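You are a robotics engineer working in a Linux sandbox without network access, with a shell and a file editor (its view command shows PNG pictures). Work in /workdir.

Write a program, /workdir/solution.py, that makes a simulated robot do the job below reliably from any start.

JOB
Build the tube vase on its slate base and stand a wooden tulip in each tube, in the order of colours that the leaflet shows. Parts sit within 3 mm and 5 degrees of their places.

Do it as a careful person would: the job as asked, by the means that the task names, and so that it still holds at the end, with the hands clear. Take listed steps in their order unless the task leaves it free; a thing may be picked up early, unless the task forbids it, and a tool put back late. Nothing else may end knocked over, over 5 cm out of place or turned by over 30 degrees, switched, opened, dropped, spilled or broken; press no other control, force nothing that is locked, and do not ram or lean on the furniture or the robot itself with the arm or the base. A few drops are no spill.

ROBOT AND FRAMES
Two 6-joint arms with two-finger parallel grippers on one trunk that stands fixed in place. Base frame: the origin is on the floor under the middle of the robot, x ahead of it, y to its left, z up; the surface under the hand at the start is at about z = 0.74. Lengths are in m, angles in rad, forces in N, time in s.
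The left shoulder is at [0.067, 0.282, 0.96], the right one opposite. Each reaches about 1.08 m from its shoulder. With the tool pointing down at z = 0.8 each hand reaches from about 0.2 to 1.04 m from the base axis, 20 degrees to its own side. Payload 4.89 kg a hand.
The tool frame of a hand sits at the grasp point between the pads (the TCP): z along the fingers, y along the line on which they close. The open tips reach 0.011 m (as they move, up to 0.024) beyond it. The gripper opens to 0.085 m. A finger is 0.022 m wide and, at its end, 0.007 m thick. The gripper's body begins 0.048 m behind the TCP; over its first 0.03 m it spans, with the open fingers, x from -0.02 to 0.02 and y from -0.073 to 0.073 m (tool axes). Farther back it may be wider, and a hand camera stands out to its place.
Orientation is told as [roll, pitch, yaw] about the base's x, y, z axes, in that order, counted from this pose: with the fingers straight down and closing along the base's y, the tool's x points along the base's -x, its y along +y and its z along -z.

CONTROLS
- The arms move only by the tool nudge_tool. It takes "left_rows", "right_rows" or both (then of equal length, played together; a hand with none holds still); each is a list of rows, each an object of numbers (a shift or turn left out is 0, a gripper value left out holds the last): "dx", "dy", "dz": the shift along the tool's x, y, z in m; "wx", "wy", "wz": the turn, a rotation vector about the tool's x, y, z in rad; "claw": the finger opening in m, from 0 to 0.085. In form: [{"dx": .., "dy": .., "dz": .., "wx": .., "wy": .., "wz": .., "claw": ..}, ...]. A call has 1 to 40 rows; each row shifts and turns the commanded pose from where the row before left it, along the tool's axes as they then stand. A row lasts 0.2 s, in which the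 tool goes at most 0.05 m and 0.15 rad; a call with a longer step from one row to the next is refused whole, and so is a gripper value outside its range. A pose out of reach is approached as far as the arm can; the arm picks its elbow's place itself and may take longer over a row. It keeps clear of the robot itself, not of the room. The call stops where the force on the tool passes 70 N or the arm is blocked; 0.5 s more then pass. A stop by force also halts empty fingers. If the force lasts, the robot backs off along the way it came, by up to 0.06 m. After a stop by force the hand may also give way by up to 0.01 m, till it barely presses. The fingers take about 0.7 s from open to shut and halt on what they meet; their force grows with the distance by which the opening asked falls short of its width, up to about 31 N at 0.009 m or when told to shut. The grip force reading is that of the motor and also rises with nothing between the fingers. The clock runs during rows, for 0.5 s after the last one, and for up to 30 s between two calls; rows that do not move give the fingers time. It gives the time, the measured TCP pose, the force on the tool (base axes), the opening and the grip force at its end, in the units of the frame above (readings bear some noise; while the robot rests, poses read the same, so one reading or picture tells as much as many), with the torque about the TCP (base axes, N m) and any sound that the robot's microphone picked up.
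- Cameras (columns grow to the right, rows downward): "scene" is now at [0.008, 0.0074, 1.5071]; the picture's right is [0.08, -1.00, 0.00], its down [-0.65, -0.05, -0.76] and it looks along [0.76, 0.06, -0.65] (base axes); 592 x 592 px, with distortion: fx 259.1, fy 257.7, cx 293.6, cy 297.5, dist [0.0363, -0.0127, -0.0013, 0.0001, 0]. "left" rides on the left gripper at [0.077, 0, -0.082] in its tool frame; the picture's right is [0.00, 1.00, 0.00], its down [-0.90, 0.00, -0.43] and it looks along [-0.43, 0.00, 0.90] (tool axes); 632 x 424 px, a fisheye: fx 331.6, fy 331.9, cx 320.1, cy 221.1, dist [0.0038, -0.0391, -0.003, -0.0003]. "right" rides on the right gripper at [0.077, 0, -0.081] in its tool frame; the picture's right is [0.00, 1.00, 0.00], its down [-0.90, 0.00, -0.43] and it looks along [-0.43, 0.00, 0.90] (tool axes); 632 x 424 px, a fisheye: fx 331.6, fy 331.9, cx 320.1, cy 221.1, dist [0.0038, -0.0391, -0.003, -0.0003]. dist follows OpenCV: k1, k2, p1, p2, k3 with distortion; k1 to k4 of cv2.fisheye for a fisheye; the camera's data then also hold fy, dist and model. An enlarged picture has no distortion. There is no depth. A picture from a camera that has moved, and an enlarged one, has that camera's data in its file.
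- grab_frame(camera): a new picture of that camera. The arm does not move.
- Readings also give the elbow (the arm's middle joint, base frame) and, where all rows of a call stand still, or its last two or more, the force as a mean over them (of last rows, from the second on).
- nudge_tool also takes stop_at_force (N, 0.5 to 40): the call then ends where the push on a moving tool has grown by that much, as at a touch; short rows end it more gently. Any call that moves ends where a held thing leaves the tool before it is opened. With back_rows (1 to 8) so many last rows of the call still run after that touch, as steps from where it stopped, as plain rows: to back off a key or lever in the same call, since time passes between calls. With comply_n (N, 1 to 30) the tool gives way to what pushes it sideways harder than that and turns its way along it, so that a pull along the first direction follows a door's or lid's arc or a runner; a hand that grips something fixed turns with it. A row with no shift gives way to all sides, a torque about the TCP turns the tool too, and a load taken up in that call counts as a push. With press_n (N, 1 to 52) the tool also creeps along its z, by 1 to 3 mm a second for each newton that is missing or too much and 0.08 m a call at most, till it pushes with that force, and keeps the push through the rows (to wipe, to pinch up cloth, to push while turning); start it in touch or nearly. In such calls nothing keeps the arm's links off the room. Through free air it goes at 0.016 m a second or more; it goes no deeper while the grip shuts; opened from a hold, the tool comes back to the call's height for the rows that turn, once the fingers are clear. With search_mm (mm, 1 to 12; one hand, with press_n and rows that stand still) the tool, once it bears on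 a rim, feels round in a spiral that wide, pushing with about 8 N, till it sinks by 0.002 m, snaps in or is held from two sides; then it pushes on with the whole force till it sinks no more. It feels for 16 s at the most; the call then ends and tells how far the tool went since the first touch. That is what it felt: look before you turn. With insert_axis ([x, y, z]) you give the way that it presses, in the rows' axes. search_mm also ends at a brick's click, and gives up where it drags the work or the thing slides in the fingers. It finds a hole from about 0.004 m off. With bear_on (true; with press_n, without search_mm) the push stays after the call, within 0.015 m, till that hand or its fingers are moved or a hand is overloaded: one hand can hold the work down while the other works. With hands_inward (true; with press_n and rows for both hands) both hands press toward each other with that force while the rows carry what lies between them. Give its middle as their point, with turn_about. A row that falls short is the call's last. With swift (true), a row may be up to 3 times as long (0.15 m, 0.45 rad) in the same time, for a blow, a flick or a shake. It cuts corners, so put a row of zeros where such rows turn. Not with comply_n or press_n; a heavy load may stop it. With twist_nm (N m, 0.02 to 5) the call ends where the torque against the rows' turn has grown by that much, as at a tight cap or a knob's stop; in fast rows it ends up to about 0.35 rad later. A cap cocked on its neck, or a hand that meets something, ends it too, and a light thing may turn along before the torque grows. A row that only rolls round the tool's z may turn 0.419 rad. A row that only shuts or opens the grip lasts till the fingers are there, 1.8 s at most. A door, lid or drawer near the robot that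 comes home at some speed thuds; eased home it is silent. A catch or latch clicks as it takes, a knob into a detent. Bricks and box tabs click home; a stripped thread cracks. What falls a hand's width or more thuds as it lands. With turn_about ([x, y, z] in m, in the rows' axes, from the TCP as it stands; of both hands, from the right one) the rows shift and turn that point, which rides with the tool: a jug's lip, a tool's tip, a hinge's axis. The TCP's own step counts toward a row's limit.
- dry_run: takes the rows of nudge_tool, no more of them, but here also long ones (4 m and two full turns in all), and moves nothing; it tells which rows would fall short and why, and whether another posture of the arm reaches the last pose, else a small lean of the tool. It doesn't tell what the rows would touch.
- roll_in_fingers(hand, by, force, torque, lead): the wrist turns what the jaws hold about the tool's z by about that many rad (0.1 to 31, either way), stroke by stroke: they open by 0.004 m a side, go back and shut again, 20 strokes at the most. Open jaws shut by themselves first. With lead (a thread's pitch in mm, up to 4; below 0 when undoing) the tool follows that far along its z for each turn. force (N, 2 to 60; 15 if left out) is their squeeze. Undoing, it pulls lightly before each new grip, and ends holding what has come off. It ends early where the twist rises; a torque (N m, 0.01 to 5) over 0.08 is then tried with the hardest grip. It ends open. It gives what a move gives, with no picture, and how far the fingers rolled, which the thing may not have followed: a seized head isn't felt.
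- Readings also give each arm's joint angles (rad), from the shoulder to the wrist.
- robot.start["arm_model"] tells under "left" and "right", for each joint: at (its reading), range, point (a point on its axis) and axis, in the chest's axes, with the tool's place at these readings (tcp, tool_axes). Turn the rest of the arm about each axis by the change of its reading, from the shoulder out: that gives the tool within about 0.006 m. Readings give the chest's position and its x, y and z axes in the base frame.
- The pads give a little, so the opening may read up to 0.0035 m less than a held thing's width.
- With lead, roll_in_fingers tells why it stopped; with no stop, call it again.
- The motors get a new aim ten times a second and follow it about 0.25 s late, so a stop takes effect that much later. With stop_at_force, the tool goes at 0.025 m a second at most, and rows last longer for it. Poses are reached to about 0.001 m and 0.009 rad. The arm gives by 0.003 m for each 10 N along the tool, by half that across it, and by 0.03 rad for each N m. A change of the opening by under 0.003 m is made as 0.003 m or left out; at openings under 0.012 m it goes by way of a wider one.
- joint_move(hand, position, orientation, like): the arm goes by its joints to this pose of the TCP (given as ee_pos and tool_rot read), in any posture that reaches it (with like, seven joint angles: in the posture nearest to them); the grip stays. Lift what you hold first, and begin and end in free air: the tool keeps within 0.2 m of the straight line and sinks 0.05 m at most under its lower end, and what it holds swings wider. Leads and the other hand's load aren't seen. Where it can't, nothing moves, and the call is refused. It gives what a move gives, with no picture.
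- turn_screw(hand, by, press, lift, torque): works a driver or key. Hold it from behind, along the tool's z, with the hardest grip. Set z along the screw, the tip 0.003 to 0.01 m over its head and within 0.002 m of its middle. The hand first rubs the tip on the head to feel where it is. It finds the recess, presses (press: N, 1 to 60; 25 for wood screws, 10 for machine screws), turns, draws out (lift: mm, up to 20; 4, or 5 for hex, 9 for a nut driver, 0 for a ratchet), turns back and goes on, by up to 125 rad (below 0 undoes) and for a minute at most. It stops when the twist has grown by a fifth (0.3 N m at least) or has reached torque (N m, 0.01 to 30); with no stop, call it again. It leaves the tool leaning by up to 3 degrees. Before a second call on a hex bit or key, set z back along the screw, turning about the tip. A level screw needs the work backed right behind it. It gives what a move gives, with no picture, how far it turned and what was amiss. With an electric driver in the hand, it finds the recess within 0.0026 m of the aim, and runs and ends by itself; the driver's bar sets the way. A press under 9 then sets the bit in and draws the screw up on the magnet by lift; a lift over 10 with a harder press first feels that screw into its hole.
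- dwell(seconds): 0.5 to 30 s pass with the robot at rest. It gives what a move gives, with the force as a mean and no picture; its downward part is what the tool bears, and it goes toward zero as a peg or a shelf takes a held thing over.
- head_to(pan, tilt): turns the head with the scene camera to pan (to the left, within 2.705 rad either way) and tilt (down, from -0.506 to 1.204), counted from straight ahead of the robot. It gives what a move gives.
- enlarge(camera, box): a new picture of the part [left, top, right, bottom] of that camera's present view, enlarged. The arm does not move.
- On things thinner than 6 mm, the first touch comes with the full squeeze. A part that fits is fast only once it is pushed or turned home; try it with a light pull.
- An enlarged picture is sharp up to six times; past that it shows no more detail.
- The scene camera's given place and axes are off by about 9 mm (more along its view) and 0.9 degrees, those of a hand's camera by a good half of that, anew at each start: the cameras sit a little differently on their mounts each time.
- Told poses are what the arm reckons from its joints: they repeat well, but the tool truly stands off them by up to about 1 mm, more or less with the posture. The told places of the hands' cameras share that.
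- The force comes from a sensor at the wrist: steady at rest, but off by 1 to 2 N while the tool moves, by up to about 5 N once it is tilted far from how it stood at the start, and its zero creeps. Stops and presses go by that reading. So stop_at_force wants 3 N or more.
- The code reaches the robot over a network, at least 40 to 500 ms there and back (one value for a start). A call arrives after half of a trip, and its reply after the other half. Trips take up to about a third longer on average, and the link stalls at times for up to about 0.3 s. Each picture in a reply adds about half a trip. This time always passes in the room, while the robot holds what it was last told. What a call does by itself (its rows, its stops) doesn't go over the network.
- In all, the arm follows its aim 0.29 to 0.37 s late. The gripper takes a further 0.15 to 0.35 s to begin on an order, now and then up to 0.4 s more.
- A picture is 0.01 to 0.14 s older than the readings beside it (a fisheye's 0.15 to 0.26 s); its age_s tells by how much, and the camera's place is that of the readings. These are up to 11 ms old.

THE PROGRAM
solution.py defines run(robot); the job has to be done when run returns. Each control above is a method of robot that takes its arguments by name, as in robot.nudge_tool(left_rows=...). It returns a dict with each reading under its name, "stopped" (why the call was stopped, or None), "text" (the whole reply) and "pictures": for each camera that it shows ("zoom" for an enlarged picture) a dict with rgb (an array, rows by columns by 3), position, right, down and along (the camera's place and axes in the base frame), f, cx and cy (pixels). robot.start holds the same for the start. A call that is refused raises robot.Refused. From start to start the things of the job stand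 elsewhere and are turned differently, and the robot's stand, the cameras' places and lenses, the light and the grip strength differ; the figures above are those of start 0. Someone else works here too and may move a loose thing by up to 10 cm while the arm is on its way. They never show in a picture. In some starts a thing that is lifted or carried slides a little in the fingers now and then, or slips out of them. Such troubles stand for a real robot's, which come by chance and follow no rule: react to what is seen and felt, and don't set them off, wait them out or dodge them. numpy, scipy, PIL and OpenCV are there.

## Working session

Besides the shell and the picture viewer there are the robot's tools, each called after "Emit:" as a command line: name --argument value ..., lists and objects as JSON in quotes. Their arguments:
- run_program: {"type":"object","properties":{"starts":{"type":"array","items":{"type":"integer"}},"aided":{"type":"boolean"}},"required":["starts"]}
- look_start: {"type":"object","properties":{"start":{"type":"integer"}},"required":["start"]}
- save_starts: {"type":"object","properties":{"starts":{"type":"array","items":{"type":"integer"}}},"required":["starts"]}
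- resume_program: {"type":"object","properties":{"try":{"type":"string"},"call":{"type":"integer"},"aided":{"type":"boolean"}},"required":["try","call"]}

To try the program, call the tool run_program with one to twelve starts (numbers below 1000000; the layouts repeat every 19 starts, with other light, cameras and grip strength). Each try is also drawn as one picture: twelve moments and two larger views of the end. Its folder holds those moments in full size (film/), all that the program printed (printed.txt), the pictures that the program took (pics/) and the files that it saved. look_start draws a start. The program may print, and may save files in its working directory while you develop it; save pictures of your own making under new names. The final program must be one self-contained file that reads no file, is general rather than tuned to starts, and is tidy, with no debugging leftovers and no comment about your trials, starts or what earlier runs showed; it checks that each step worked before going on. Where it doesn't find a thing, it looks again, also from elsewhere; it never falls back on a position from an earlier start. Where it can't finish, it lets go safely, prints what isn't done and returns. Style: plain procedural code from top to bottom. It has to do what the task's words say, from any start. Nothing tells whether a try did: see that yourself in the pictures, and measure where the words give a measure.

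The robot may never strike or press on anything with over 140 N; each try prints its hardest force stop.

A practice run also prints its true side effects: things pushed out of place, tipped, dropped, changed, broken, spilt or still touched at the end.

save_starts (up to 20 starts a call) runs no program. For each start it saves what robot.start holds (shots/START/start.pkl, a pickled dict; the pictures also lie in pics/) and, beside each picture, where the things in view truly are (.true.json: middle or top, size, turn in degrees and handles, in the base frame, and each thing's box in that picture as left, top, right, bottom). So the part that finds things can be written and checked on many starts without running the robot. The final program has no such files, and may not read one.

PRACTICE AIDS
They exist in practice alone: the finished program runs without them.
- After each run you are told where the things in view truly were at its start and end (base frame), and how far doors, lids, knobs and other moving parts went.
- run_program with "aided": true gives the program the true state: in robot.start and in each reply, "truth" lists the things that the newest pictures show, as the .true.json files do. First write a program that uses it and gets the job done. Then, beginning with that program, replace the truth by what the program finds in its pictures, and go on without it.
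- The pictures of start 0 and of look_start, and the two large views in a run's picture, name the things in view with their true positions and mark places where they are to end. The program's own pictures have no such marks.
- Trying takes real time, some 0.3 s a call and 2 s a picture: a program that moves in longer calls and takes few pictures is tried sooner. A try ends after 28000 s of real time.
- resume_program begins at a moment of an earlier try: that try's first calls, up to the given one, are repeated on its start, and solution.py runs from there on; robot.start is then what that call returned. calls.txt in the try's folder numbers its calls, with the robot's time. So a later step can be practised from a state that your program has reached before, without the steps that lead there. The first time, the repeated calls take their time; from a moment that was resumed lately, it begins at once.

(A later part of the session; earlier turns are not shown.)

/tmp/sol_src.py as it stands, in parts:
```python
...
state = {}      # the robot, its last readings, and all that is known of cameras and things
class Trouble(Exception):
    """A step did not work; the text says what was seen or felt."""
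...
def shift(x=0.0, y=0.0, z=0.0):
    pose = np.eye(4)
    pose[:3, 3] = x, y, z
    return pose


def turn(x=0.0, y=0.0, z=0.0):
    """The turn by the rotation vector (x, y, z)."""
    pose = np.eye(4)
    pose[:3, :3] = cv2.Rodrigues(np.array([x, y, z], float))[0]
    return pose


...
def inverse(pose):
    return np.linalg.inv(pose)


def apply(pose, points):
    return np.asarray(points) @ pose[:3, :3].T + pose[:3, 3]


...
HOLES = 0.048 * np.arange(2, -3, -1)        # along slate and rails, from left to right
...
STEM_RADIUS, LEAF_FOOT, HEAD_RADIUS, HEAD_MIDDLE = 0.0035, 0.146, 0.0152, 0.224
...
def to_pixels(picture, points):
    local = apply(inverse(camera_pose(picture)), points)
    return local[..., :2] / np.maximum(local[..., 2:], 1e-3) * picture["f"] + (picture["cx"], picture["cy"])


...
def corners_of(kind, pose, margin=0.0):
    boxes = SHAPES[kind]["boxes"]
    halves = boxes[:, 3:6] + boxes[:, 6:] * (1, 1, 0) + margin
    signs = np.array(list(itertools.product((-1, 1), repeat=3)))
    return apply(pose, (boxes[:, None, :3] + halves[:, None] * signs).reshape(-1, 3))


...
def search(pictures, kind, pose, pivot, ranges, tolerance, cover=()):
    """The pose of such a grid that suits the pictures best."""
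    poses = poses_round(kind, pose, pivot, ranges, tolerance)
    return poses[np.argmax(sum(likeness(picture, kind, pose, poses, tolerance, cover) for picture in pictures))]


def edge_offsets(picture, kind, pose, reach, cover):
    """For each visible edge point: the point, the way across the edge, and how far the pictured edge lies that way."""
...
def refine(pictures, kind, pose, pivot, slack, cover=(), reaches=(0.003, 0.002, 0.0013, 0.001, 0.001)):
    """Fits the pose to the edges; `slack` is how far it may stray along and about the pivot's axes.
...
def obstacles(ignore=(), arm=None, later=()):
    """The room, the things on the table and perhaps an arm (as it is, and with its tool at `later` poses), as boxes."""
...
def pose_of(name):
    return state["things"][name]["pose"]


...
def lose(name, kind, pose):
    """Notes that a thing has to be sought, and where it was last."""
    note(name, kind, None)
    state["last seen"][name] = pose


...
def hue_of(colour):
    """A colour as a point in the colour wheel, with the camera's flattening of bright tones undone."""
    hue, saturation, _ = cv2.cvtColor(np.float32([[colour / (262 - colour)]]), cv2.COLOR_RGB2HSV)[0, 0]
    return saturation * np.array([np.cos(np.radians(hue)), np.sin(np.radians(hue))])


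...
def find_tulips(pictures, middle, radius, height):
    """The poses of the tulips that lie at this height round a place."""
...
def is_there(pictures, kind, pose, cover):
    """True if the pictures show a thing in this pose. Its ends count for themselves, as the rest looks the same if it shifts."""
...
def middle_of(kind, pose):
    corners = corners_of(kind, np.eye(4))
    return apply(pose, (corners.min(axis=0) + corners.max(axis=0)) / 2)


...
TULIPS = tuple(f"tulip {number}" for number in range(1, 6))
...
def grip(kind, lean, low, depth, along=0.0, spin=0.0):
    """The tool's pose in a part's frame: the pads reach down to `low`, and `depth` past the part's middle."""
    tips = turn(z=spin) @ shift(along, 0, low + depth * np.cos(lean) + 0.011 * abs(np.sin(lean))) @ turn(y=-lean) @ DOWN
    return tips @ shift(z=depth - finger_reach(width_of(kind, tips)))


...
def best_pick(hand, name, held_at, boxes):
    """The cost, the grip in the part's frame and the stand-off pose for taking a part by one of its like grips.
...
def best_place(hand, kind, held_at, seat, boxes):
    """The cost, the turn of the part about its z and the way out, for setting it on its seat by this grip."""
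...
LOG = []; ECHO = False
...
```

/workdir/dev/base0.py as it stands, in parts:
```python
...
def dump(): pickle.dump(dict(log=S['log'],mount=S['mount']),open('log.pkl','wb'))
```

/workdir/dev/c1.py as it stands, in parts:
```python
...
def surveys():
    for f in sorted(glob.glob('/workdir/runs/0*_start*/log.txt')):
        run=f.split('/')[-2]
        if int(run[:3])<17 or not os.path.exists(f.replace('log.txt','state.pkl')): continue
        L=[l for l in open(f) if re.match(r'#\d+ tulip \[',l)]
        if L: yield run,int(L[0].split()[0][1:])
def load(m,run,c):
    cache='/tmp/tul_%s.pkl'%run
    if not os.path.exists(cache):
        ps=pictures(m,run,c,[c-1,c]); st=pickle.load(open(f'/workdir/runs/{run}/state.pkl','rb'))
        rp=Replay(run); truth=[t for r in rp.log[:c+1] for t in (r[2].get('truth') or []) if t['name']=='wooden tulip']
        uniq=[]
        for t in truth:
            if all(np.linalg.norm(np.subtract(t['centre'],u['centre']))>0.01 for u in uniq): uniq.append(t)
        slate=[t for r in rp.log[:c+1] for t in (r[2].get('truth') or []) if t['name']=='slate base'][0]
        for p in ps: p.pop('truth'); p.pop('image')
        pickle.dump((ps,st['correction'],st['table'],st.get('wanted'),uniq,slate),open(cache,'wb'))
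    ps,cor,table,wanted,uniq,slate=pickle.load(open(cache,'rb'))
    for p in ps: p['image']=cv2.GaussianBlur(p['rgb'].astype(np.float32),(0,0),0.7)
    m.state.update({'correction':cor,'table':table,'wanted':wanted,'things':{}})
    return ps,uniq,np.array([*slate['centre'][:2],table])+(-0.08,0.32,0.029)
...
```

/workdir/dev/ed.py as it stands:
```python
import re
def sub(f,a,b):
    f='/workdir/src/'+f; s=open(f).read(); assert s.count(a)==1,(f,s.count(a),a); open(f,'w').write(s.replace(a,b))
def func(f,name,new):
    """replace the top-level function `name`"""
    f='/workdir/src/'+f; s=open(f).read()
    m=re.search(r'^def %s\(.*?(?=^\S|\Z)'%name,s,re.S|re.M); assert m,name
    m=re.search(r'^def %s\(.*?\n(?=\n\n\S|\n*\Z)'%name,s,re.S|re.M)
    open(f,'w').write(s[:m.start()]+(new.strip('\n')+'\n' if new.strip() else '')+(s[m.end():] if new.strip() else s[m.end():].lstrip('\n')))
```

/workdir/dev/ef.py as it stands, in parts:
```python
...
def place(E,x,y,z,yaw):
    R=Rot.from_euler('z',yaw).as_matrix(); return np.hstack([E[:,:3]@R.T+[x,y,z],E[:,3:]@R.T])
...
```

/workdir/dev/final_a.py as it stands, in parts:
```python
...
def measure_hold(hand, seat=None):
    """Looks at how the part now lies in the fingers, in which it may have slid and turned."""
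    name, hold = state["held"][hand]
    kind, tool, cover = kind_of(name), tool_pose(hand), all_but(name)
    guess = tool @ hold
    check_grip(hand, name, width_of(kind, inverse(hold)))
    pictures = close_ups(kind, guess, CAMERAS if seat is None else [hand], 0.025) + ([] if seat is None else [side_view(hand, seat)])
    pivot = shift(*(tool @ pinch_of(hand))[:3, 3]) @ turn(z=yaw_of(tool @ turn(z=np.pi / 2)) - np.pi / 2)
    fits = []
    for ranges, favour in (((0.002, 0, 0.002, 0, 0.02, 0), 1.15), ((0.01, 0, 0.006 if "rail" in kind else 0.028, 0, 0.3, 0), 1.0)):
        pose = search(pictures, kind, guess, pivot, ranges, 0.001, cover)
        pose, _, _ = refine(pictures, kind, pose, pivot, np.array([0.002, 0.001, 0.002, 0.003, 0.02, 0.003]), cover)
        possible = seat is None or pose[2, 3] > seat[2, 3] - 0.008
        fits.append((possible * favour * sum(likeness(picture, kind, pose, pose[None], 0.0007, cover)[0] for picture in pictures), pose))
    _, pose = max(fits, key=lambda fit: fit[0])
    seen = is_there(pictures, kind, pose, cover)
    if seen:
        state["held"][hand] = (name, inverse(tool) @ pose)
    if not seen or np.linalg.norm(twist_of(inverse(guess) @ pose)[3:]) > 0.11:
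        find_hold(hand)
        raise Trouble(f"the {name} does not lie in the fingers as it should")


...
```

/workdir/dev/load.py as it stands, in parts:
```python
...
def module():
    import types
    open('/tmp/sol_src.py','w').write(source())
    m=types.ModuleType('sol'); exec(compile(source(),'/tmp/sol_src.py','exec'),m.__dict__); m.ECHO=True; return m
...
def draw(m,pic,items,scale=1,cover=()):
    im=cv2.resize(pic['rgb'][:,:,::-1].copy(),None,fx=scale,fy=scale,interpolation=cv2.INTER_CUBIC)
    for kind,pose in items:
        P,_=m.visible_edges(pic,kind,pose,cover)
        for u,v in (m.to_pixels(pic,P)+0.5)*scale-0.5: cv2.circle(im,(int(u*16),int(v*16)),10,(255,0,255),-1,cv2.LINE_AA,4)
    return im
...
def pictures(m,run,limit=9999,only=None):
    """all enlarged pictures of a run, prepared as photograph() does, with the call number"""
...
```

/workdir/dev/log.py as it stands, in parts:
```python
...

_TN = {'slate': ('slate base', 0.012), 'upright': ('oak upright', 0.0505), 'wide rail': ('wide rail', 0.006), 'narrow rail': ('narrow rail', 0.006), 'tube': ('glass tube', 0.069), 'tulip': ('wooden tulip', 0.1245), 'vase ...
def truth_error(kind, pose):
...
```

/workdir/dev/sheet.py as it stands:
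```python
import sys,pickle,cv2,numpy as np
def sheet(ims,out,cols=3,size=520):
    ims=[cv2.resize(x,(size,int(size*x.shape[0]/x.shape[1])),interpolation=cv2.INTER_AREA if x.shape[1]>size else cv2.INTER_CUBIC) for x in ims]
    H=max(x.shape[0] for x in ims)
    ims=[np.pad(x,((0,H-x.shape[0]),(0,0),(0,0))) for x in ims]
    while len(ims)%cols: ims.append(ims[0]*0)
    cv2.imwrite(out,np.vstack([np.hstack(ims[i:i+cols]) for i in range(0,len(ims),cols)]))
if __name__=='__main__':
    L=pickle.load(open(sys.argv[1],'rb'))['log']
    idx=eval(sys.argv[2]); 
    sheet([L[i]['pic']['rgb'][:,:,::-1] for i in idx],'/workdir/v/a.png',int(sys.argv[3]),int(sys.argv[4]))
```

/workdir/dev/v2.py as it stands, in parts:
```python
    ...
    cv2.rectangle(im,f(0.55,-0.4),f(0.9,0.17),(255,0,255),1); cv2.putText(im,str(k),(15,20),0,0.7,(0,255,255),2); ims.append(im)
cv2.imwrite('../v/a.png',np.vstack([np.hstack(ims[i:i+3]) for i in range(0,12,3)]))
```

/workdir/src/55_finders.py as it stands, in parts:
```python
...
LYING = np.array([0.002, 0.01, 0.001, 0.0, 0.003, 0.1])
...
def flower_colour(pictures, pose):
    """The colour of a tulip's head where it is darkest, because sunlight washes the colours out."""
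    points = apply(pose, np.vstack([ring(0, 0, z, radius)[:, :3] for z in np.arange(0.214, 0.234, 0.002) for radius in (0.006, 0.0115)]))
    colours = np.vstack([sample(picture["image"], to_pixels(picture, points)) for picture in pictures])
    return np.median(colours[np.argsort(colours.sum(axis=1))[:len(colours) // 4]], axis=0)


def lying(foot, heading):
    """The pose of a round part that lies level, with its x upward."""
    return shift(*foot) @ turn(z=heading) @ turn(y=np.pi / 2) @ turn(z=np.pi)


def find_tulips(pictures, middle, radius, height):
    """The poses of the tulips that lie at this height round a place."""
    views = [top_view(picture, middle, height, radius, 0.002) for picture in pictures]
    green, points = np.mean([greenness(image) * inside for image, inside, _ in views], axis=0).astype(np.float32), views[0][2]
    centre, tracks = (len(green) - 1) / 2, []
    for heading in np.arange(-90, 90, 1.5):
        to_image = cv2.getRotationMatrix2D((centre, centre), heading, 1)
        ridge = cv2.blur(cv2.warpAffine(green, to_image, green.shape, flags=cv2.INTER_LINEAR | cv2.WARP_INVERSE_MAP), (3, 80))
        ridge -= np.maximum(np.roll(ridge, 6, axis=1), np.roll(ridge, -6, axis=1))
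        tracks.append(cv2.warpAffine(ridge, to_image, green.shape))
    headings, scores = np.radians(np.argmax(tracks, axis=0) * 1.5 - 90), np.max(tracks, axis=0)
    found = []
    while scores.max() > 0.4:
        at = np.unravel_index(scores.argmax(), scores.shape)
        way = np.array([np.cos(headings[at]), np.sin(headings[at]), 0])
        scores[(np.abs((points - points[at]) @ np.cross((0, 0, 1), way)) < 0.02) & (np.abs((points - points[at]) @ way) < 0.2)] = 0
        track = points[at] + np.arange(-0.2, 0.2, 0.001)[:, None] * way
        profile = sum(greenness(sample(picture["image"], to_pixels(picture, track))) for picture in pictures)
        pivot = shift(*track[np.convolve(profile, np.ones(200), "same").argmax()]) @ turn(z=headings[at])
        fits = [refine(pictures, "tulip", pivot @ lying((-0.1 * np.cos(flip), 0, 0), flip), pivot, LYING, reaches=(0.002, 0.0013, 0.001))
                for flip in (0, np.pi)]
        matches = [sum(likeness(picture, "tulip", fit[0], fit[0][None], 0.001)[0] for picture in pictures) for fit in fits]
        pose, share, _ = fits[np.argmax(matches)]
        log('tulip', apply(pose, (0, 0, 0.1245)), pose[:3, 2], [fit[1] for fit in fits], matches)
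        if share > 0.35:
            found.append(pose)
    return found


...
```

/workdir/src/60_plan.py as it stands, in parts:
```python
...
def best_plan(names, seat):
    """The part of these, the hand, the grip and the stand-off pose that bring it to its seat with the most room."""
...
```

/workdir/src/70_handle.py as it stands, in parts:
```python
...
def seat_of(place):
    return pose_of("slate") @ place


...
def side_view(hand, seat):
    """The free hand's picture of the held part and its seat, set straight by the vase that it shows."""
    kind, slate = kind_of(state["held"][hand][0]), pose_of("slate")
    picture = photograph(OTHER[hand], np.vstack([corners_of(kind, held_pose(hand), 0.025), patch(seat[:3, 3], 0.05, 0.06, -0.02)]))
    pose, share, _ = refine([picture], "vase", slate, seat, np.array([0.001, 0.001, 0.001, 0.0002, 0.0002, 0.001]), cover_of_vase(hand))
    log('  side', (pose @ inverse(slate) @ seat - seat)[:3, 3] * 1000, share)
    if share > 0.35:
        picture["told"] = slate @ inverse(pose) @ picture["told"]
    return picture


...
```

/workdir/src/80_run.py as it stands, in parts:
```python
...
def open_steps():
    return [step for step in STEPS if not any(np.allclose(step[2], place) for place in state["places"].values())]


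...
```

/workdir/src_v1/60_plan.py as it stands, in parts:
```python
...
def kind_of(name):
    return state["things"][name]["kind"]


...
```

```bash
cd /workdir/dev && cat > c2.py <<'EOF'
from c1 import *
from sheet import sheet
m=module(); m.ECHO=False; ims=[]
for run,c in (('025_start123',61),):
    ps,truth,middle=load(m,run,c)
    poses=m.find_tulips(ps,middle,0.27,middle[2])
    for p in ps:
        im=draw(m,p,[('tulip',q) for q in poses],3)
        px=m.to_pixels(p,np.vstack([m.corners_of('tulip',q,0.01) for q in poses]))*3
        (x0,y0),(x1,y1)=np.maximum(px.min(0),0).astype(int),px.max(0).astype(int)
        ims.append(im[y0:y1,x0:x1]); print(p['rgb'].shape,p['f'],ims[-1].shape)
    for q in poses:
        for p in ps:
            pts,ways,off,trust=m.edge_offsets(p,'tulip',q,0.002,())
            loc=m.apply(m.inverse(q),pts); out=np.sign((ways*(pts-q[:3,3]-loc[:,2:]*q[:3,2])).sum(1))
            side=ways@np.array([0,1,0])*out>0
            stem=(loc[:,2]>0.01)&(loc[:,2]<0.2); head=loc[:,2]>0.2
            print(p['camera'],[ '%.1f'%(1000*np.median((off*out)[k&s])) for k in (stem,head) for s in (side,~side)],stem.sum(),head.sum())
sheet(ims,'../v/a.png',2,700)
EOF
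OMP_NUM_THREADS=1 timeout 570 python c2.py
```

```text
(592, 592, 3) 1114.9 (842, 982, 3)
(632, 632, 3) 679.1 (1062, 893, 3)
scene ['0.6', '-0.5', '0.1', '-0.3'] 94 58
left ['0.3', '-0.2', '0.6', '0.3'] 94 64
scene ['-0.3', '-0.2', '-0.7', '-0.1'] 94 58
left ['0.1', '-0.5', '-0.0', '0.4'] 94 64
scene ['-0.2', '-0.0', '0.1', '-0.4'] 94 58
left ['-0.1', '-0.4', '1.7', '0.3'] 94 58
scene ['-0.5', '-0.3', '3.2', '-0.1'] 94 58
left ['0.4', '0.1', '0.0', '0.1'] 94 58
scene ['0.2', '-0.1', '3.0', '0.1'] 94 58
left ['0.5', '0.2', '-1.8', '0.1'] 94 58
```

View /workdir/v/a.png

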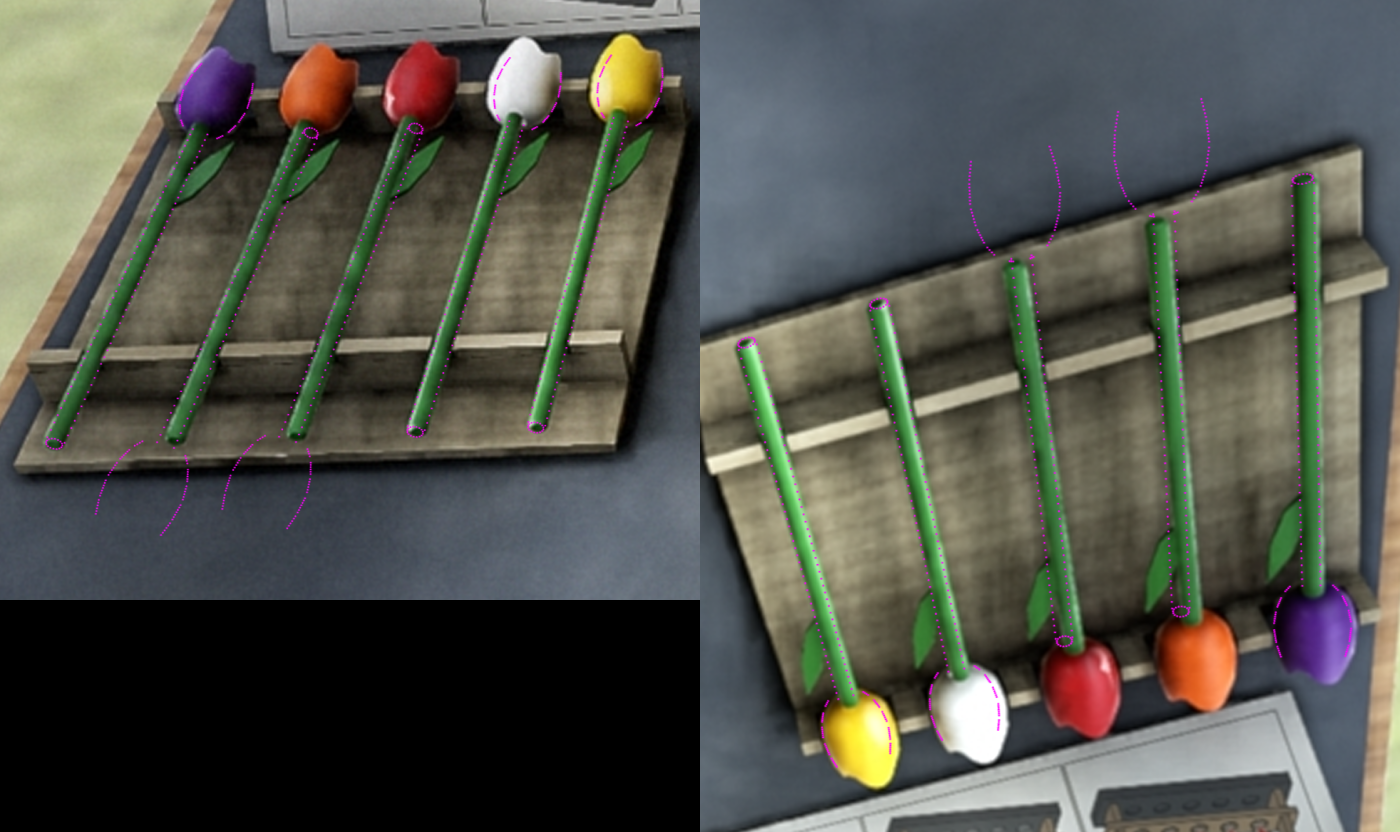

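```bash
cd /workdir/dev && cat > /tmp/e.py <<'EOF'
from ed import *
sub('55_finders.py','''        fits = [refine(pictures, "tulip", pivot @ lying((-0.1 * np.cos(flip), 0, 0), flip), pivot, LYING, reaches=(0.002, 0.0013, 0.001))
                for flip in (0, np.pi)]
''','''        fits = []
        for guess in (pivot @ lying((-0.1, 0, 0), 0), pivot @ lying((0.1, 0, 0), np.pi)):
            pose = search(pictures, "tulip", guess, pivot, (0.01, 0.005, 0, 0, 0, 0.05), 0.001)
            fits.append(refine(pictures, "tulip", pose, pivot, LYING, reaches=(0.0013, 0.001, 0.001)))
''')
EOF
PYTHONPATH=. python /tmp/e.py; cat > c3.py <<'EOF'
from c1 import *
import time
m=module(); m.ECHO=False; rng=np.random.default_rng(int(sys.argv[1])); data=[]
for run,c in surveys():
    ps,truth,middle=load(m,run,c); m.LOG.clear(); t0=time.time()
    poses=m.find_tulips(ps,middle+(*rng.normal(0,0.004,2),0),0.27,middle[2]); dt=time.time()-t0
    g=[[np.array(x.split(),float) for x in re.findall(r'\[([^\]]*)\]',l)] for l in m.LOG]
    err=[min(np.linalg.norm(m.middle_of('tulip',q)-t['centre']) for t in truth)*1000 for q in poses]
    print(run,len(poses),'err %.1f'%max(err),'share %.2f'%min(x[2][0] for x in g),'margin %.2f'%min(x[3][0]-x[3][1] for x in g),'there',sum(m.is_there(ps,'tulip',q,[]) for q in poses),sum(m.is_there(ps,'tulip',q@m.shift(z=0.2)@m.turn(x=np.pi),[]) for q in poses),'%.1fs'%dt,flush=True)
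    poses.sort(key=lambda q:-q[1,3]); data.append((run,m.state['wanted'],[m.flower_colour(ps,q) for q in poses],[m.flower_colour(ps,q@m.shift(z=0.2)@m.turn(x=np.pi)) for q in poses]))
pickle.dump(data,open('/tmp/col%s.pkl'%sys.argv[1],'wb'))
EOF
(OMP_NUM_THREADS=1 timeout 570 python c3.py 2 > /tmp/c3b.txt &) ; OMP_NUM_THREADS=1 timeout 570 python c3.py 1; sleep 5; awk '{print $2,$4,$6,$8,$10,$11}' /tmp/c3b.txt | sort -k4 -n | head -4
```

```text
017_start61 5 err 1.6 share 0.44 margin 0.20 there 5 0 0.7s
017_start62 5 err 3.4 share 0.48 margin 0.22 there 5 1 0.7s
017_start64 5 err 1.9 share 0.41 margin 0.18 there 5 0 0.7s
017_start65 5 err 3.2 share 0.44 margin 0.24 there 5 0 0.6s
017_start67 5 err 3.0 share 0.43 margin 0.23 there 5 0 0.6s
017_start68 5 err 2.2 share 0.47 margin 0.18 there 5 0 0.7s
017_start69 5 err 3.9 share 0.44 margin 0.18 there 5 0 0.6s
017_start70 5 err 3.6 share 0.45 margin 0.19 there 5 0 0.7s
017_start71 5 err 3.9 share 0.39 margin 0.17 there 5 0 0.7s
017_start73 5 err 4.3 share 0.56 margin 0.22 there 5 1 0.7s
017_start74 5 err 3.2 share 0.47 margin 0.22 there 5 0 0.7s
017_start75 5 err 2.8 share 0.45 margin 0.19 there 5 0 0.7s
018_start0 5 err 3.7 share 0.46 margin 0.16 there 5 1 0.7s
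018_start39 5 err 3.9 share 0.44 margin 0.16 there 5 0 0.7s
018_start44 5 err 3.3 share 0.45 margin 0.17 there 5 0 0.7s
018_start80 5 err 2.3 share 0.47 margin 0.23 there 5 0 0.7s
019_start0 5 err 3.7 share 0.49 margin 0.18 there 5 0 0.7s
019_start39 5 err 3.1 share 0.41 margin 0.18 there 5 0 0.7s
019_start44 5 err 3.4 share 0.47 margin 0.18 there 5 0 0.7s
019_start83 5 err 3.5 share 0.47 margin 0.14 there 5 0 0.7s
022_start101 5 err 3.5 share 0.43 margin 0.21 there 5 0 0.7s
022_start102 5 err 3.0 share 0.45 margin 0.21 there 5 0 0.7s
022_start103 5 err 2.2 share 0.46 margin 0.23 there 5 0 0.7s
022_start104 5 err 2.4 share 0.44 margin 0.21 there 5 0 0.6s
022_start105 5 err 3.8 share 0.44 margin 0.19 there 5 0 0.7s
022_start106 5 err 3.2 share 0.41 margin 0.18 there 5 0 0.7s
023_start107 5 err 3.2 share 0.41 margin 0.15 there 5 0 0.7s
023_start108 5 err 3.0 share 0.42 margin 0.18 there 5 0 0.7s
023_start109 5 err 4.2 share 0.39 margin 0.16 there 5 0 0.6s
023_start110 5 err 2.9 share 0.41 margin 0.22 there 5 0 0.7s
023_start111 5 err 5.7 share 0.43 margin 0.21 there 5 0 0.7s
023_start112 5 err 2.3 share 0.50 margin 0.21 there 5 1 0.7s
023_start113 5 err 5.0 share 0.46 margin 0.23 there 5 0 0.7s
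023_start114 5 err 5.8 share 0.45 margin 0.19 there 5 1 0.7s
023_start115 5 err 3.4 share 0.46 margin 0.20 there 5 0 0.6s
023_start116 5 err 3.8 share 0.50 margin 0.22 there 5 0 0.7s
023_start117 5 err 3.0 share 0.46 margin 0.17 there 5 0 0.7s
023_start118 5 err 2.9 share 0.49 margin 0.24 there 5 0 0.6s
025_start123 5 err 4.5 share 0.46 margin 0.24 there 5 0 0.6s
5 3.2 0.43 0.13 5 0
5 3.9 0.43 0.15 5 0
5 3.2 0.43 0.16 5 0
5 3.9 0.44 0.16 5 1
```

```bash
cd /workdir/dev && cat > c4.py <<'EOF'
from load import *
m=module(); data=pickle.load(open('/tmp/col1.pkl','rb'))
order=[2,4,0,3,1]   # rest, from the left: purple orange red white yellow -> dot index
D=[];F=[]
for run,w,cols,flipped in data:
    if w is None: continue
    d=np.array([[np.linalg.norm(m.hue_of(w[j])-m.hue_of(cols[order.index(i)])) for j in range(5)] for i in range(5)]); D.append(d)
    F.append([[np.linalg.norm(m.hue_of(w[j])-m.hue_of(f)) for j in range(5)] for f in flipped])
D=np.array(D); np.set_printoptions(precision=2,suppress=True); print(len(D)); print('min\n',D.min(0)); print('max\n',D.max(0)); print('mean\n',D.mean(0))
print('nearest right',(D.argmin(2)==np.arange(5)).mean(0)); print('flipped min',np.array(F).min((0,1)))
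EOF
python c4.py; sed -n '/^def pick/,/^def held_pose/p' ../src/70_handle.py; sed -n '/^def measure_hold/,/^def misfit/p' ../src/70_handle.py
```

```text
27
min
 [[0.01 0.21 1.02 0.53 0.04]
 [0.31 0.03 1.27 0.42 0.22]
 [0.66 0.99 0.06 0.87 0.76]
 [0.5  0.32 0.66 0.06 0.46]
 [0.09 0.06 1.04 0.52 0.04]]
max
 [[0.08 0.54 1.25 0.96 0.12]
 [0.66 0.22 1.57 0.97 0.57]
 [1.23 1.58 0.39 1.28 1.35]
 [0.98 1.02 1.14 0.32 1.02]
 [0.23 0.42 1.37 1.   0.11]]
mean
 [[0.04 0.41 1.13 0.74 0.09]
 [0.51 0.1  1.42 0.65 0.42]
 [1.07 1.37 0.17 1.01 1.17]
 [0.79 0.75 0.87 0.16 0.81]
 [0.17 0.29 1.24 0.74 0.07]]
nearest right [1.   1.   1.   1.   0.96]
flipped min [0.6  0.49 0.57 0.   0.59]
def pick(name, hand, held_at, stand_off):
    kind, opening = kind_of(name), opening_for(kind_of(name), held_at)
    state["tried"].append(pose_of(name) @ held_at)
    park(OTHER[hand])
    travel(hand, stand_off, opening)
    for reach in (0.012, 0.004):
        if not spot([hand], name, reach):
            raise Trouble(f"the {name} is no longer where it was")
        tool = pose_of(name) @ held_at
        settle(hand, raised(tool, CLEAR))
    feel(hand, [raised(tool, height) for height in (0.025, 0.02, 0.015, 0.011, 0.008, 0.005, 0.003, 0.0015, 0.0)], 6)
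    log('down', (tool_pose(hand) - tool)[:3, 3] * 1000, bool(state["readings"]["stopped"]))
    if state["readings"]["stopped"] and apart(tool_pose(hand), tool) > 0.003:
        raise Trouble(f"the fingers met something on their way down to the {name}")
    set_fingers(hand, 0.0)
    log('gap', finger_gap(hand), state["readings"][hand + "_grip_force"], state["readings"][hand + "_wrist_force"])
    try:
        check_grip(hand, name, width_of(kind, held_at))
    except Trouble:
        set_fingers(hand, opening)
        raise
    slip = twist_of(inverse(tool_pose(hand)) @ tool)
    state["held"][hand] = (name, step_of(slip * (1, 0, 1, 0, 1, 0)) @ inverse(held_at))
    state["taken from"][name] = (pose_of(name), tool)
    note(name, kind, None)
    lift_clear(hand)
    measure_hold(hand)


def held_pose(hand):
def measure_hold(hand, seat=None):
    """Looks at how the part now lies in the fingers, in which it may have slid and turned."""
    name, hold = state["held"][hand]
    kind, tool, cover = kind_of(name), tool_pose(hand), all_but(name)
    guess = tool @ hold
    check_grip(hand, name, width_of(kind, inverse(hold)))
    pictures = close_ups(kind, guess, CAMERAS if seat is None else [hand], 0.025) + ([] if seat is None else [side_view(hand, seat)])
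    pivot = shift(*(tool @ pinch_of(hand))[:3, 3]) @ turn(z=yaw_of(tool @ turn(z=np.pi / 2)) - np.pi / 2)
    fits = []
    for ranges, favour in (((0.002, 0, 0.002, 0, 0.02, 0), 1.15), ((0.01, 0, 0.006 if "rail" in kind else 0.028, 0, 0.3, 0), 1.0)):
        pose = search(pictures, kind, guess, pivot, ranges, 0.001, cover)
        pose, _, _ = refine(pictures, kind, pose, pivot, np.array([0.002, 0.001, 0.002, 0.003, 0.02, 0.003]), cover)
        possible = seat is None or pose[2, 3] > seat[2, 3] - 0.008
        fits.append((possible * favour * sum(likeness(picture, kind, pose, pose[None], 0.0007, cover)[0] for picture in pictures), pose))
    _, pose = max(fits, key=lambda fit: fit[0])
    log('hold', name, twist_of(inverse(pivot) @ pose @ inverse(guess) @ pivot) * 1000, [fit[0] for fit in fits], truth_error(kind, guess), truth_error(kind, pose))
    seen = is_there(pictures, kind, pose, cover)
    if seen:
        state["held"][hand] = (name, inverse(tool) @ pose)
    if not seen or np.linalg.norm(twist_of(inverse(guess) @ pose)[3:]) > 0.11:
        find_hold(hand)
        raise Trouble(f"the {name} does not lie in the fingers as it should")


def misfit(hand, seat):
```

```bash
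cd /workdir/dev && sed -n '/^def open_steps/,/^def put_down/p;/^def add_part/,$p' ../src/80_run.py; sed -n '/^def is_seated/,/^def set_seated/p' ../src/70_handle.py; cat > c5.py <<'EOF'
from load import *
rows=[]
for f in sorted(glob.glob('/workdir/runs/02[23]_start*/rec.pkl')):
    log=pickle.load(open(f,'rb')); tul={}; tub={}
    for n,kw,r in log[-20:]:
        for t in r.get('truth') or []:
            if t['name']=='wooden tulip': tul[round(t['centre'][1],2)]=t
            if t['name']=='glass tube': tub[round(t['centre'][1],2)]=t
    out=[]
    for t in tul.values():
        u=min(tub.values(),key=lambda u:abs(u['centre'][1]-t['centre'][1]))
        d=(np.subtract(t['centre'],u['centre']))*1000; out.append('(%+.0f %+.0f t%s)'%(d[0],d[1],t['tilt']))
    print(f.split('/')[-2],' '.join(out),flush=True)
print(t)
EOF
OMP_NUM_THREADS=1 timeout 570 python c5.py
```

```text
def open_steps():
    return [step for step in STEPS if not any(np.allclose(step[2], place) for place in state["places"].values())]


def parts_for(kind, place):
    """The loose parts that may go to a place. The tulips are shared out by how their colours match the leaflet's."""
    names = [name for name in state["things"] if kind_of(name) == kind and name not in state["places"]]
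    if kind != "tulip":
        return names
    tubes = [other[1, 3] for _, other_kind, other in open_steps() if other_kind == kind]
    dots = [state["wanted"][np.abs(HOLES - y).argmin()] for y in tubes]
    unlike = [[np.sum((hue_of(dot) - hue_of(state["colours"][name])) ** 2) for name in names] for dot in dots]
    return [names[linear_sum_assignment(unlike)[1][tubes.index(place[1, 3])]]]


def put_down(hand):
def add_part(kind, place):
    """Brings a part to its place, or first to where it can be taken better."""
    names = parts_for(kind, place)
    plan = best_plan(names, seat_of(place))
    if plan is not None:
        pick(*plan)
        return assemble(plan[1], place)
    plan = best_rescue(names)
    if plan is None:
        raise Trouble(f"no hand can take a {kind} where it lies")
    name, hand = plan[:2]
    pick(*plan)
    put_down(hand)
    park(hand)
    lose(name, kind, pose_of(name))
    find_lost()


def build():
    """Does the steps in their order. After trouble, and at the end, it looks how things stand."""
    unsure = False
    for _ in range(len(STEPS) + 16):
        try:
            if unsure or not open_steps():
                clear_hands()
                check_vase()
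                check_seats()
                take_stock()
                unsure = False
                if not open_steps():
                    return
            snapshot()  # dev
            add_part(*open_steps()[0][1:])
        except (Trouble, state["robot"].Refused) as trouble:
            log('TROUBLE', str(trouble))
            print(f"Trouble: {trouble}.")
            unsure = True
    clear_hands()


def run(robot):
    try:
        if resumed(robot): set_slate(pose_of("slate")); return build()  # dev
        begin(robot)
        survey()
        build()
    except (Trouble, Impasse, robot.Refused) as trouble:
        print(f"Stopped: {trouble}.")
    undone = [title for title, _, _ in open_steps()]
    print("Not done: " + ", ".join(undone) + "." if undone else "The vase is built and the tulips stand in the leaflet's order.")
def is_seated(name, place):
    """Looks whether a part that has been let go sits on its seat. A tulip may lean, and shows only above its tube."""
    kind, seat, cover = kind_of(name), seat_of(place), all_but(name)
    pictures = close_ups(kind, seat, CAMERAS, 0.03 if kind == "tulip" else 0.015)
    pivot, beside, lean, tolerance = seat @ shift(*middle_of(kind, np.eye(4))), 0.002, 0.015, 0.001
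    if kind == "tulip":
        cover.append((seat @ shift(z=TUBE_LENGTH / 2), np.array([0.02, 0.02, TUBE_LENGTH / 2]), 0))
        pivot, beside, lean, tolerance = seat @ shift(z=TUBE_LENGTH), 0.008, 0.11, 0.0014
    pose = search(pictures, kind, seat, pivot, (beside, beside, 0.007, lean, lean, 0), tolerance, cover)
    pose, _, _ = refine(pictures, kind, pose, pivot, np.array([0.001, 0.001, 0.003, 0.01, 0.01, 0.005]), cover)
    off = inverse(seat) @ pose
    log('seated', name, off[:3, 3] * 1000, np.degrees(np.arccos(min(1, off[2, 2]))), truth_error(kind, pose))
    return abs(off[2, 3]) < (0.008 if kind == "tulip" else 0.004) and is_there(pictures, kind, pose, cover)


def set_seated(name, place):
022_start101 (+2 +3 t4) (+3 +3 t3) (+4 +2 t4) (+3 +3 t4) (+4 +2 t4)
022_start102 (-1 +4 t4) (+1 +4 t4) (-3 +3 t4) (+2 +3 t3) (+2 +3 t4)
022_start103 (+1 +3 t4) (+2 +4 t3) (+4 +2 t5) (+3 +3 t4) (+2 +3 t4)
022_start104 (+2 +4 t4) (+1 +4 t4) (+2 +3 t4) (+0 +4 t4) (-3 -4 t4)
022_start105 (+3 +3 t2) (+0 +5 t3) (+2 +3 t3) (+1 +4 t4) (+2 +3 t3)
022_start106 (-3 +3 t4) (-2 +4 t3) (+4 +1 t3) (+3 +2 t4) (+0 +4 t4)
023_start107 (+3 +2 t3) (-1 +4 t4) (+1 +4 t3) (+0 +3 t3) (-1 +4 t3)
023_start108 (-4 -3 t2) (-2 +4 t3) (+3 +2 t4) (+1 +4 t4) (+0 +4 t4)
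023_start109 (-2 -4 t4) (-2 -5 t3) (+3 +2 t4) (+3 +3 t3) (-3 -4 t3)
023_start110 (+1 +4 t4) (+2 +4 t2) (-4 +3 t4) (+2 +4 t4) (+3 +3 t4)
023_start111 (+3 +3 t4) (+2 +3 t4) (+3 +2 t4) (-1 +4 t4) (-1 -6 t3)
023_start112 (+2 +3 t4) (+1 +3 t4) (+4 +1 t4) (-1 +3 t4) (+1 +4 t4)
023_start113 (-4 -3 t4) (-3 +3 t3) (+3 +2 t4) (-1 +3 t4) (-3 -3 t4)
023_start114 (+5 -2 t2) (+1 +4 t4) (+3 +3 t4) (+1 +3 t4) (+0 +4 t4)
023_start115 (+3 +3 t4) (+1 +3 t5) (+5 +1 t3) (+3 +3 t4) (+2 +4 t4)
023_start116 (+2 +3 t3) (+0 -5 t4) (+4 +1 t4) (-3 -5 t3) (-3 -4 t4)
023_start117 (+2 +3 t4) (-2 +3 t3) (+4 +2 t5) (+2 +3 t4) (+1 +3 t4)
023_start118 (+3 +2 t4) (+1 +4 t4) (+2 +3 t4) (+2 +4 t4) (+2 +4 t4)
{'name': 'wooden tulip', 'centre': [0.785, -0.113, 0.886], 'size': [0.034, 0.033, 0.249], 'yaw': -87.0, 'tilt': 4, 'foot_top_z': [0.761, 1.012]}
```

View /workdir/start0/pics/000_scene.png

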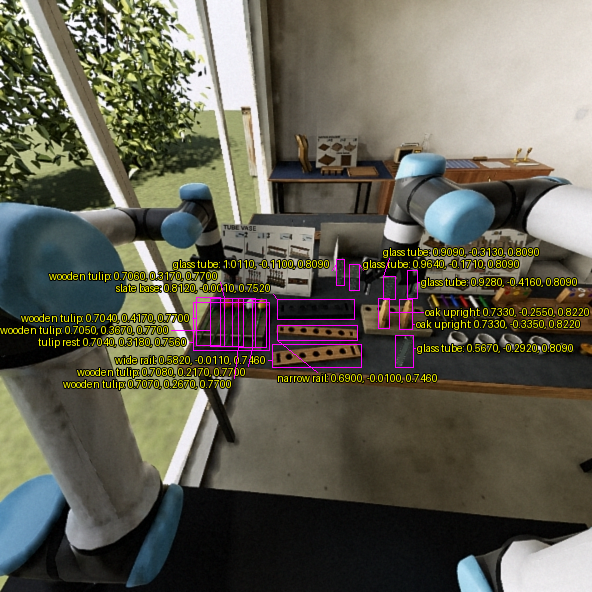

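```bash
cd /workdir && cp -r src src_v3 && cd dev && cat > /tmp/e.py <<'EOF'
from ed import *
sub('55_finders.py','''        if share > 0.35:
            found.append(pose)''','''        if share > 0.3 and is_there(pictures, "tulip", pose, ()):
            found.append(pose)''')
func('80_run.py','parts_for','''
def colour_gaps(name):
    """How unlike each of the leaflet's five colours a tulip is."""
    return np.array([np.linalg.norm(hue_of(dot) - hue_of(state["colours"][name])) for dot in state["wanted"]])


def hole_of(place):
    return np.abs(HOLES - place[1, 3]).argmin()


def share_out(names, places):
    """These tulips in the order in which their colours best match the leaflet's for these places."""
    unlike = [[colour_gaps(name)[hole_of(place)] ** 2 for name in names] for place in places]
    return [names[index] for index in linear_sum_assignment(unlike)[1]]


def parts_for(kind, place):
    """The loose parts that may go to a place."""
    names = [name for name in state["things"] if kind_of(name) == kind and name not in state["places"]]
    if kind != "tulip":
        return names
    places = [other for _, other_kind, other in open_steps() if other_kind == kind]
    return [name for name, other in zip(share_out(names, places), places) if hole_of(other) == hole_of(place)]


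def check_colours():
    """The loose tulips must have the colours that are still wanted; if they seem not to, they are all sought anew."""
    pairs = [(parts_for(kind, place)[0], place) for _, kind, place in open_steps() if kind == "tulip"]
    log('colours', [colour_gaps(name)[hole_of(place)] - colour_gaps(name).min() for name, place in pairs])
    if any(colour_gaps(name)[hole_of(place)] > colour_gaps(name).min() + 0.25 for name, place in pairs):
        for name, _ in pairs:
            lose(name, "tulip", pose_of(name))
        raise Trouble("the tulips' colours, as seen so far, are not those of the leaflet")
''')
sub('80_run.py','''    names = parts_for(kind, place)
    plan = best_plan(names, seat_of(place))''','''    if kind == "tulip":
        check_colours()
    names = parts_for(kind, place)
    plan = best_plan(names, seat_of(place))''')
sub('80_run.py','''    print("Not done: "''','''    standing = [name for name in TULIPS if name in state["places"]]
    if not undone and share_out(standing, [state["places"][name] for name in standing]) != standing:
        undone.append("the order of the colours")
    print("Not done: "''')
sub('70_handle.py','''    off = inverse(seat) @ pose
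    log('seated\'''','''    if kind == "tulip":
        state["colours"][name] = flower_colour(pictures[:1], pose)
    off = inverse(seat) @ pose
    log('seated\'''')
EOF
PYTHONPATH=. python /tmp/e.py; cat resume.sh; ls ../runs/023_start107/*.pkl; grep -n "snapshot\|seated" ../runs/023_start107/log.txt | cut -c1-150 | sed -n '16,34p'; sed -n 1,75p ../src/60_plan.py
```

```text
# usage: resume.sh RUN CALL [extra.py]
cd /workdir; sh dev/build.sh; [ -n "$3" ] && cat $3 >> solution.py
python - "$1" "$2" <<'P'
import sys,base64
open('/workdir/solution.py','a').write('\nSNAP = %r\n'%base64.b64encode(open(f'/workdir/runs/{sys.argv[1]}/snap_{sys.argv[2]}.pkl','rb').read()).decode())
P
../runs/023_start107/rec.pkl
../runs/023_start107/snap_102.pkl
../runs/023_start107/snap_141.pkl
../runs/023_start107/snap_180.pkl
../runs/023_start107/snap_219.pkl
../runs/023_start107/snap_259.pkl
../runs/023_start107/snap_299.pkl
../runs/023_start107/snap_339.pkl
../runs/023_start107/snap_379.pkl
../runs/023_start107/snap_418.pkl
../runs/023_start107/snap_457.pkl
../runs/023_start107/snap_499.pkl
../runs/023_start107/snap_541.pkl
../runs/023_start107/snap_588.pkl
../runs/023_start107/snap_628.pkl
../runs/023_start107/snap_64.pkl
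../runs/023_start107/snap_670.pkl
../runs/023_start107/state.pkl
239:#379 seated tube 1 [1.534 -0.6399 0.5043] 0.4381 E(0.5 0.6 -0.2 tilt 0)
241:#379 snapshot
248:#391 seated tube 1 [-0.1804 -0.4538 0.4743] 0.2305 E(-0.3 0.5 0.2 tilt 0)
250:#394 seated tube 2 [-0.4097 0.165 -0.0137] 0.01809 E(-0.1 0.1 -0.3 tilt 0)
252:#397 seated tube 5 [-0.7731 -0.3678 0.8494] 0.1397 E(0.3 0.4 0.5 tilt 0)
254:#400 seated tube 3 [-0.1941 -0.3034 0.5492] 0.1929 E(0.7 0.4 0.2 tilt 0)
268:#418 snapshot
294:#457 seated tube 4 [0.7692 -0.4031 0.1226] 0.4606 E(0.6 0.1 -0.2 tilt 0)
296:#457 snapshot
323:#499 seated tulip 2 [5.62 1.123 1.827] 3.158 E(1.9 1.5 0.8 tilt 3)
325:#499 snapshot
352:#541 seated tulip 3 [6.053 -6.691 1.935] 4.924 E(1.5 0.4 0.6 tilt 3)
354:#541 snapshot
375:#576 seated tulip 3 [7.007 -7.165 2.189] 5.157 E(2.3 -0.2 1.0 tilt 3)
377:#579 seated tulip 2 [1.408 0.1128 0.8189] 2.572 E(0.8 1.3 0.0 tilt 3)
385:#588 snapshot
412:#628 seated tulip 4 [2.614 -0.9939 2.6] 2.956 E(1.0 1.2 1.7 tilt 3)
414:#628 snapshot
441:#670 seated tulip 1 [1.622 -6.192 2.615] 4.539 E(1.2 0.3 1.4 tilt 4)
# ---------------------------------------------------------------------------------------------
# Choosing the hand and the grip
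# ---------------------------------------------------------------------------------------------

CLEAR = 0.03        # the fingers come down on a part, and leave it, straight over this height
CARRY = 0.045       # how far over its place a part is lifted, and how far over its opening it arrives

# For each kind of part: the room beside it for the open fingers, how far over its opening it is lined up,
# the push that seats it, in how many turns about its z it is the same, and the heights over its seat at
# which it enters an opening.
ROOM = {"upright": 0.009, "wide rail": 0.007, "narrow rail": 0.007, "tube": 0.008, "tulip": 0.009}
HOVER = {"upright": 0.008, "wide rail": 0.008, "narrow rail": 0.008, "tube": 0.008, "tulip": 0.018}
PUSH = {"upright": 14, "wide rail": 14, "narrow rail": 14, "tube": 8, "tulip": 4}
TURNS = {"upright": 2, "wide rail": 2, "narrow rail": 2, "tube": 24, "tulip": 24}
ENTRIES = {"upright": (TENON,), "wide rail": (UPRIGHT_TOP - LOWER_STEP, UPPER_STEP - LOWER_STEP),
           "narrow rail": (UPRIGHT_TOP - UPPER_STEP,), "tulip": (TUBE_LENGTH - TUBE_FLOOR,),
           "tube": tuple(step + SOCKET_DEPTH for step in (UPPER_STEP + RAIL_HEIGHT, LOWER_STEP + RAIL_HEIGHT, 0.0))}


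def width_of(kind, held_at):
    """How wide a part is between the fingers."""
    if kind == "upright":
        return 0.012 if abs(held_at[1, 1]) > 0.7 else 0.038
    return {"wide rail": 0.056, "narrow rail": 0.042, "tube": 2 * TUBE_RADIUS, "tulip": 2 * STEM_RADIUS}[kind]


def opening_for(kind, held_at, leaving=False):
    """How far the fingers open round a part; they leave a tulip widely, because it then leans on the rim of its tube."""
    return 0.045 if leaving and kind == "tulip" else width_of(kind, held_at) + 2 * ROOM[kind]


def grip(kind, lean, low, depth, along=0.0, spin=0.0):
    """The tool's pose in a part's frame: the pads reach down to `low`, and `depth` past the part's middle."""
    tips = turn(z=spin) @ shift(along, 0, low + depth * np.cos(lean) + 0.011 * abs(np.sin(lean))) @ turn(y=-lean) @ DOWN
    return tips @ shift(z=depth - finger_reach(width_of(kind, tips)))


def tip_grip(kind, lean, low):
    """A grip by the very tips, for a part that lies on the table."""
    past = {"upright": 0.004, "tube": 0.0095, "tulip": 0.006}[kind]
    return grip(kind, lean, low, (past - 0.011 * abs(np.cos(lean))) / abs(np.sin(lean)), spin=np.pi / 2 * (kind == "upright"))


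def grips_of(kind, fallen):
    """The grips by which a kind of part can be brought to its seat, each with a price."""
    if fallen:
        low, best = {"upright": (0.06, 1.0), "tube": (TUBE_LENGTH - 0.021, 0.9), "tulip": (LEAF_FOOT - 0.025, 1.35)}[kind]
        return [(tip_grip(kind, side * lean, low), 0.5 * abs(lean - best) + 0.2 * (side < 0))
                for lean in (0.9, 1.05, 1.2, 1.35, 1.5) for side in (1, -1)]
    if kind == "upright":
        return [(grip(kind, lean, low, 0.014), 0.3 * abs(lean - 0.5) + price)
                for lean in (-0.3, 0.0, 0.25, 0.5, 0.7, 0.9, 1.1) for low, price in ((0.064, 0.0), (0.078, 0.15))]
    if kind == "tube":
        return [(grip(kind, lean, TUBE_LENGTH - 0.021, 0.009), 0.5 * abs(lean - 0.7)) for lean in (0.0, 0.3, 0.5, 0.7, 0.9, 1.1)]
    if kind == "tulip":
        return [(grip(kind, lean, LEAF_FOOT - 0.025, 0.009), 0.5 * abs(lean - 1.3)) for lean in (1.05, 1.2, 1.35, 1.5)]
    return [(grip(kind, lean, 0.002, 0.005, along, np.pi / 2), abs(lean - 0.1) + 12 * abs(along))
            for lean in (-0.4, -0.2, 0.0, 0.2, 0.4, 0.6) for along in (0.0, -0.024, 0.024, -0.05, 0.05)]


def has_fallen(name):
    pose = pose_of(name)
    if kind_of(name) == "tulip":
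        return apply(pose, (0, 0, 0.13))[2] < state["table"] + 0.024
    return kind_of(name) in SLENDER and pose[2, 2] < 0.7


def raised(pose, height):
    return shift(z=height) @ pose


def last_height(kind, held_at):
    """How far over its seat a part is let go, because lower down the fingers would meet the rim of its opening."""
    if kind not in ("tube", "tulip"):
        return 0.0
```

```bash
cd /workdir/dev && cat > /tmp/head1.py <<'EOF'

_w=width_of; _g=grips_of; _o=opening_for
def width_of(kind, held_at):
    return 2*HEAD_RADIUS if kind=="tulip" and held_at[2,3]>0.19 else _w(kind,held_at)
def opening_for(kind, held_at, leaving=False):
    return 2*HEAD_RADIUS+0.012 if kind=="tulip" and held_at[2,3]>0.19 else _o(kind,held_at,leaving)
def grips_of(kind, fallen):
    if kind=="tulip" and not fallen:
        return [(grip(kind, lean, HEAD_MIDDLE-0.011*np.sin(lean)-0.005*np.cos(lean), 0.005), 0.5*abs(lean-1.35)) for lean in (1.05,1.2,1.35,1.5)]
    return _g(kind,fallen)
EOF
cat > c6.py <<'EOF'
from load import *
import time
m=module(); m.ECHO=False; exec(open('/tmp/head1.py').read(),m.__dict__)
for run in sorted(glob.glob('/workdir/runs/02[23]_start*')):
    log=open(run+'/log.txt').read().split('\n')
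    snaps=sorted(int(f.split('_')[-1][:-4]) for f in glob.glob(run+'/snap_*.pkl')); out=[]
    rec=pickle.load(open(run+'/rec.pkl','rb')); done=set()
    for s in snaps:
        m.state.clear(); m.state.update(pickle.load(open(run+'/snap_%d.pkl'%s,'rb')))
        m.state['readings']=[r for n,k,r in rec[:s+1] if 'left_ee_pos' in r][-1]
        _,kind,place=m.open_steps()[0]
        if kind!='tulip' or place[1,3] in done: continue
        done.add(place[1,3]); names=m.parts_for(kind,place); m.LOG.clear()
        p=m.best_plan(names,m.seat_of(place))
        if p is None: out.append('NONE'); continue
        lean=np.arccos(-p[2][2,2])
        out.append('%s%.2f/%.1f+%.1f'%(p[1][0],lean,m.best_pick(p[1],p[0],p[2],m.obstacles([p[0]]))[0],m.best_place(p[1],kind,p[2],m.seat_of(place),m.obstacles([p[0]]))[0]))
    print(run[-12:],*out,flush=True)
EOF
OMP_NUM_THREADS=1 timeout 570 python c6.py
```

```text
022_start101 l1.50/1.2+0.0 l1.50/0.9+0.2 NONE l1.50/1.0+0.2 l1.50/0.4+0.2
022_start102 l1.50/1.3+0.0 l1.50/1.0+0.2 NONE l1.50/1.0+0.2 l1.50/0.4+0.2
022_start103 l1.35/1.0+0.0 l1.35/1.0+0.2 l1.20/3.0+0.2 NONE l1.50/0.4+0.2
022_start104 l1.50/1.2+0.0 l1.50/1.3+0.2 NONE l1.50/0.7+0.5 l1.50/0.5+0.5
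022_start105 l1.50/1.7+0.0 l1.50/1.5+0.2 NONE l1.50/1.2+0.4 l1.50/0.8+0.5
022_start106 l1.50/1.3+0.0 l1.50/1.0+0.2 NONE l1.35/1.4+0.2 l1.50/0.4+0.3
023_start107 l1.50/1.8+0.0 l1.50/1.8+0.2 NONE NONE l1.50/1.0+0.5
023_start108 l1.50/0.9+0.0 l1.50/1.0+0.2 NONE NONE l1.50/0.3+0.5
023_start109 l1.50/1.7+0.0 l1.50/1.1+0.2 NONE l1.35/0.6+0.2 l1.35/0.5+0.3
023_start110 l1.35/0.9+0.0 l1.50/1.0+0.2 NONE l1.35/0.5+0.5 l1.50/0.3+0.5
023_start111 l1.50/1.2+0.0 l1.50/1.0+0.2 NONE NONE l1.35/0.5+0.3
023_start112 l1.50/1.0+0.0 l1.50/1.0+0.2 NONE l1.35/0.9+0.5 l1.50/0.3+0.5
023_start113 l1.50/1.0+0.0 l1.50/1.2+0.2 NONE l1.35/1.6+0.2 l1.50/0.4+0.2
023_start114 l1.50/1.3+0.0 l1.35/1.0+0.1 NONE l1.20/1.8+0.2 l1.50/0.4+0.2
023_start115 l1.50/1.0+0.0 l1.50/1.0+0.2 NONE NONE l1.50/0.3+0.5
023_start116 l1.50/1.2+0.0 l1.50/1.2+0.2 NONE l1.50/0.6+0.2 l1.50/0.4+0.4
023_start117 l1.50/1.4+0.0 l1.50/1.0+0.1 NONE l1.50/0.4+0.2 l1.50/0.4+0.2
023_start118 l1.50/1.1+0.0 l1.50/0.9+0.1 NONE l1.50/0.3+0.2 l1.50/0.3+0.2
```

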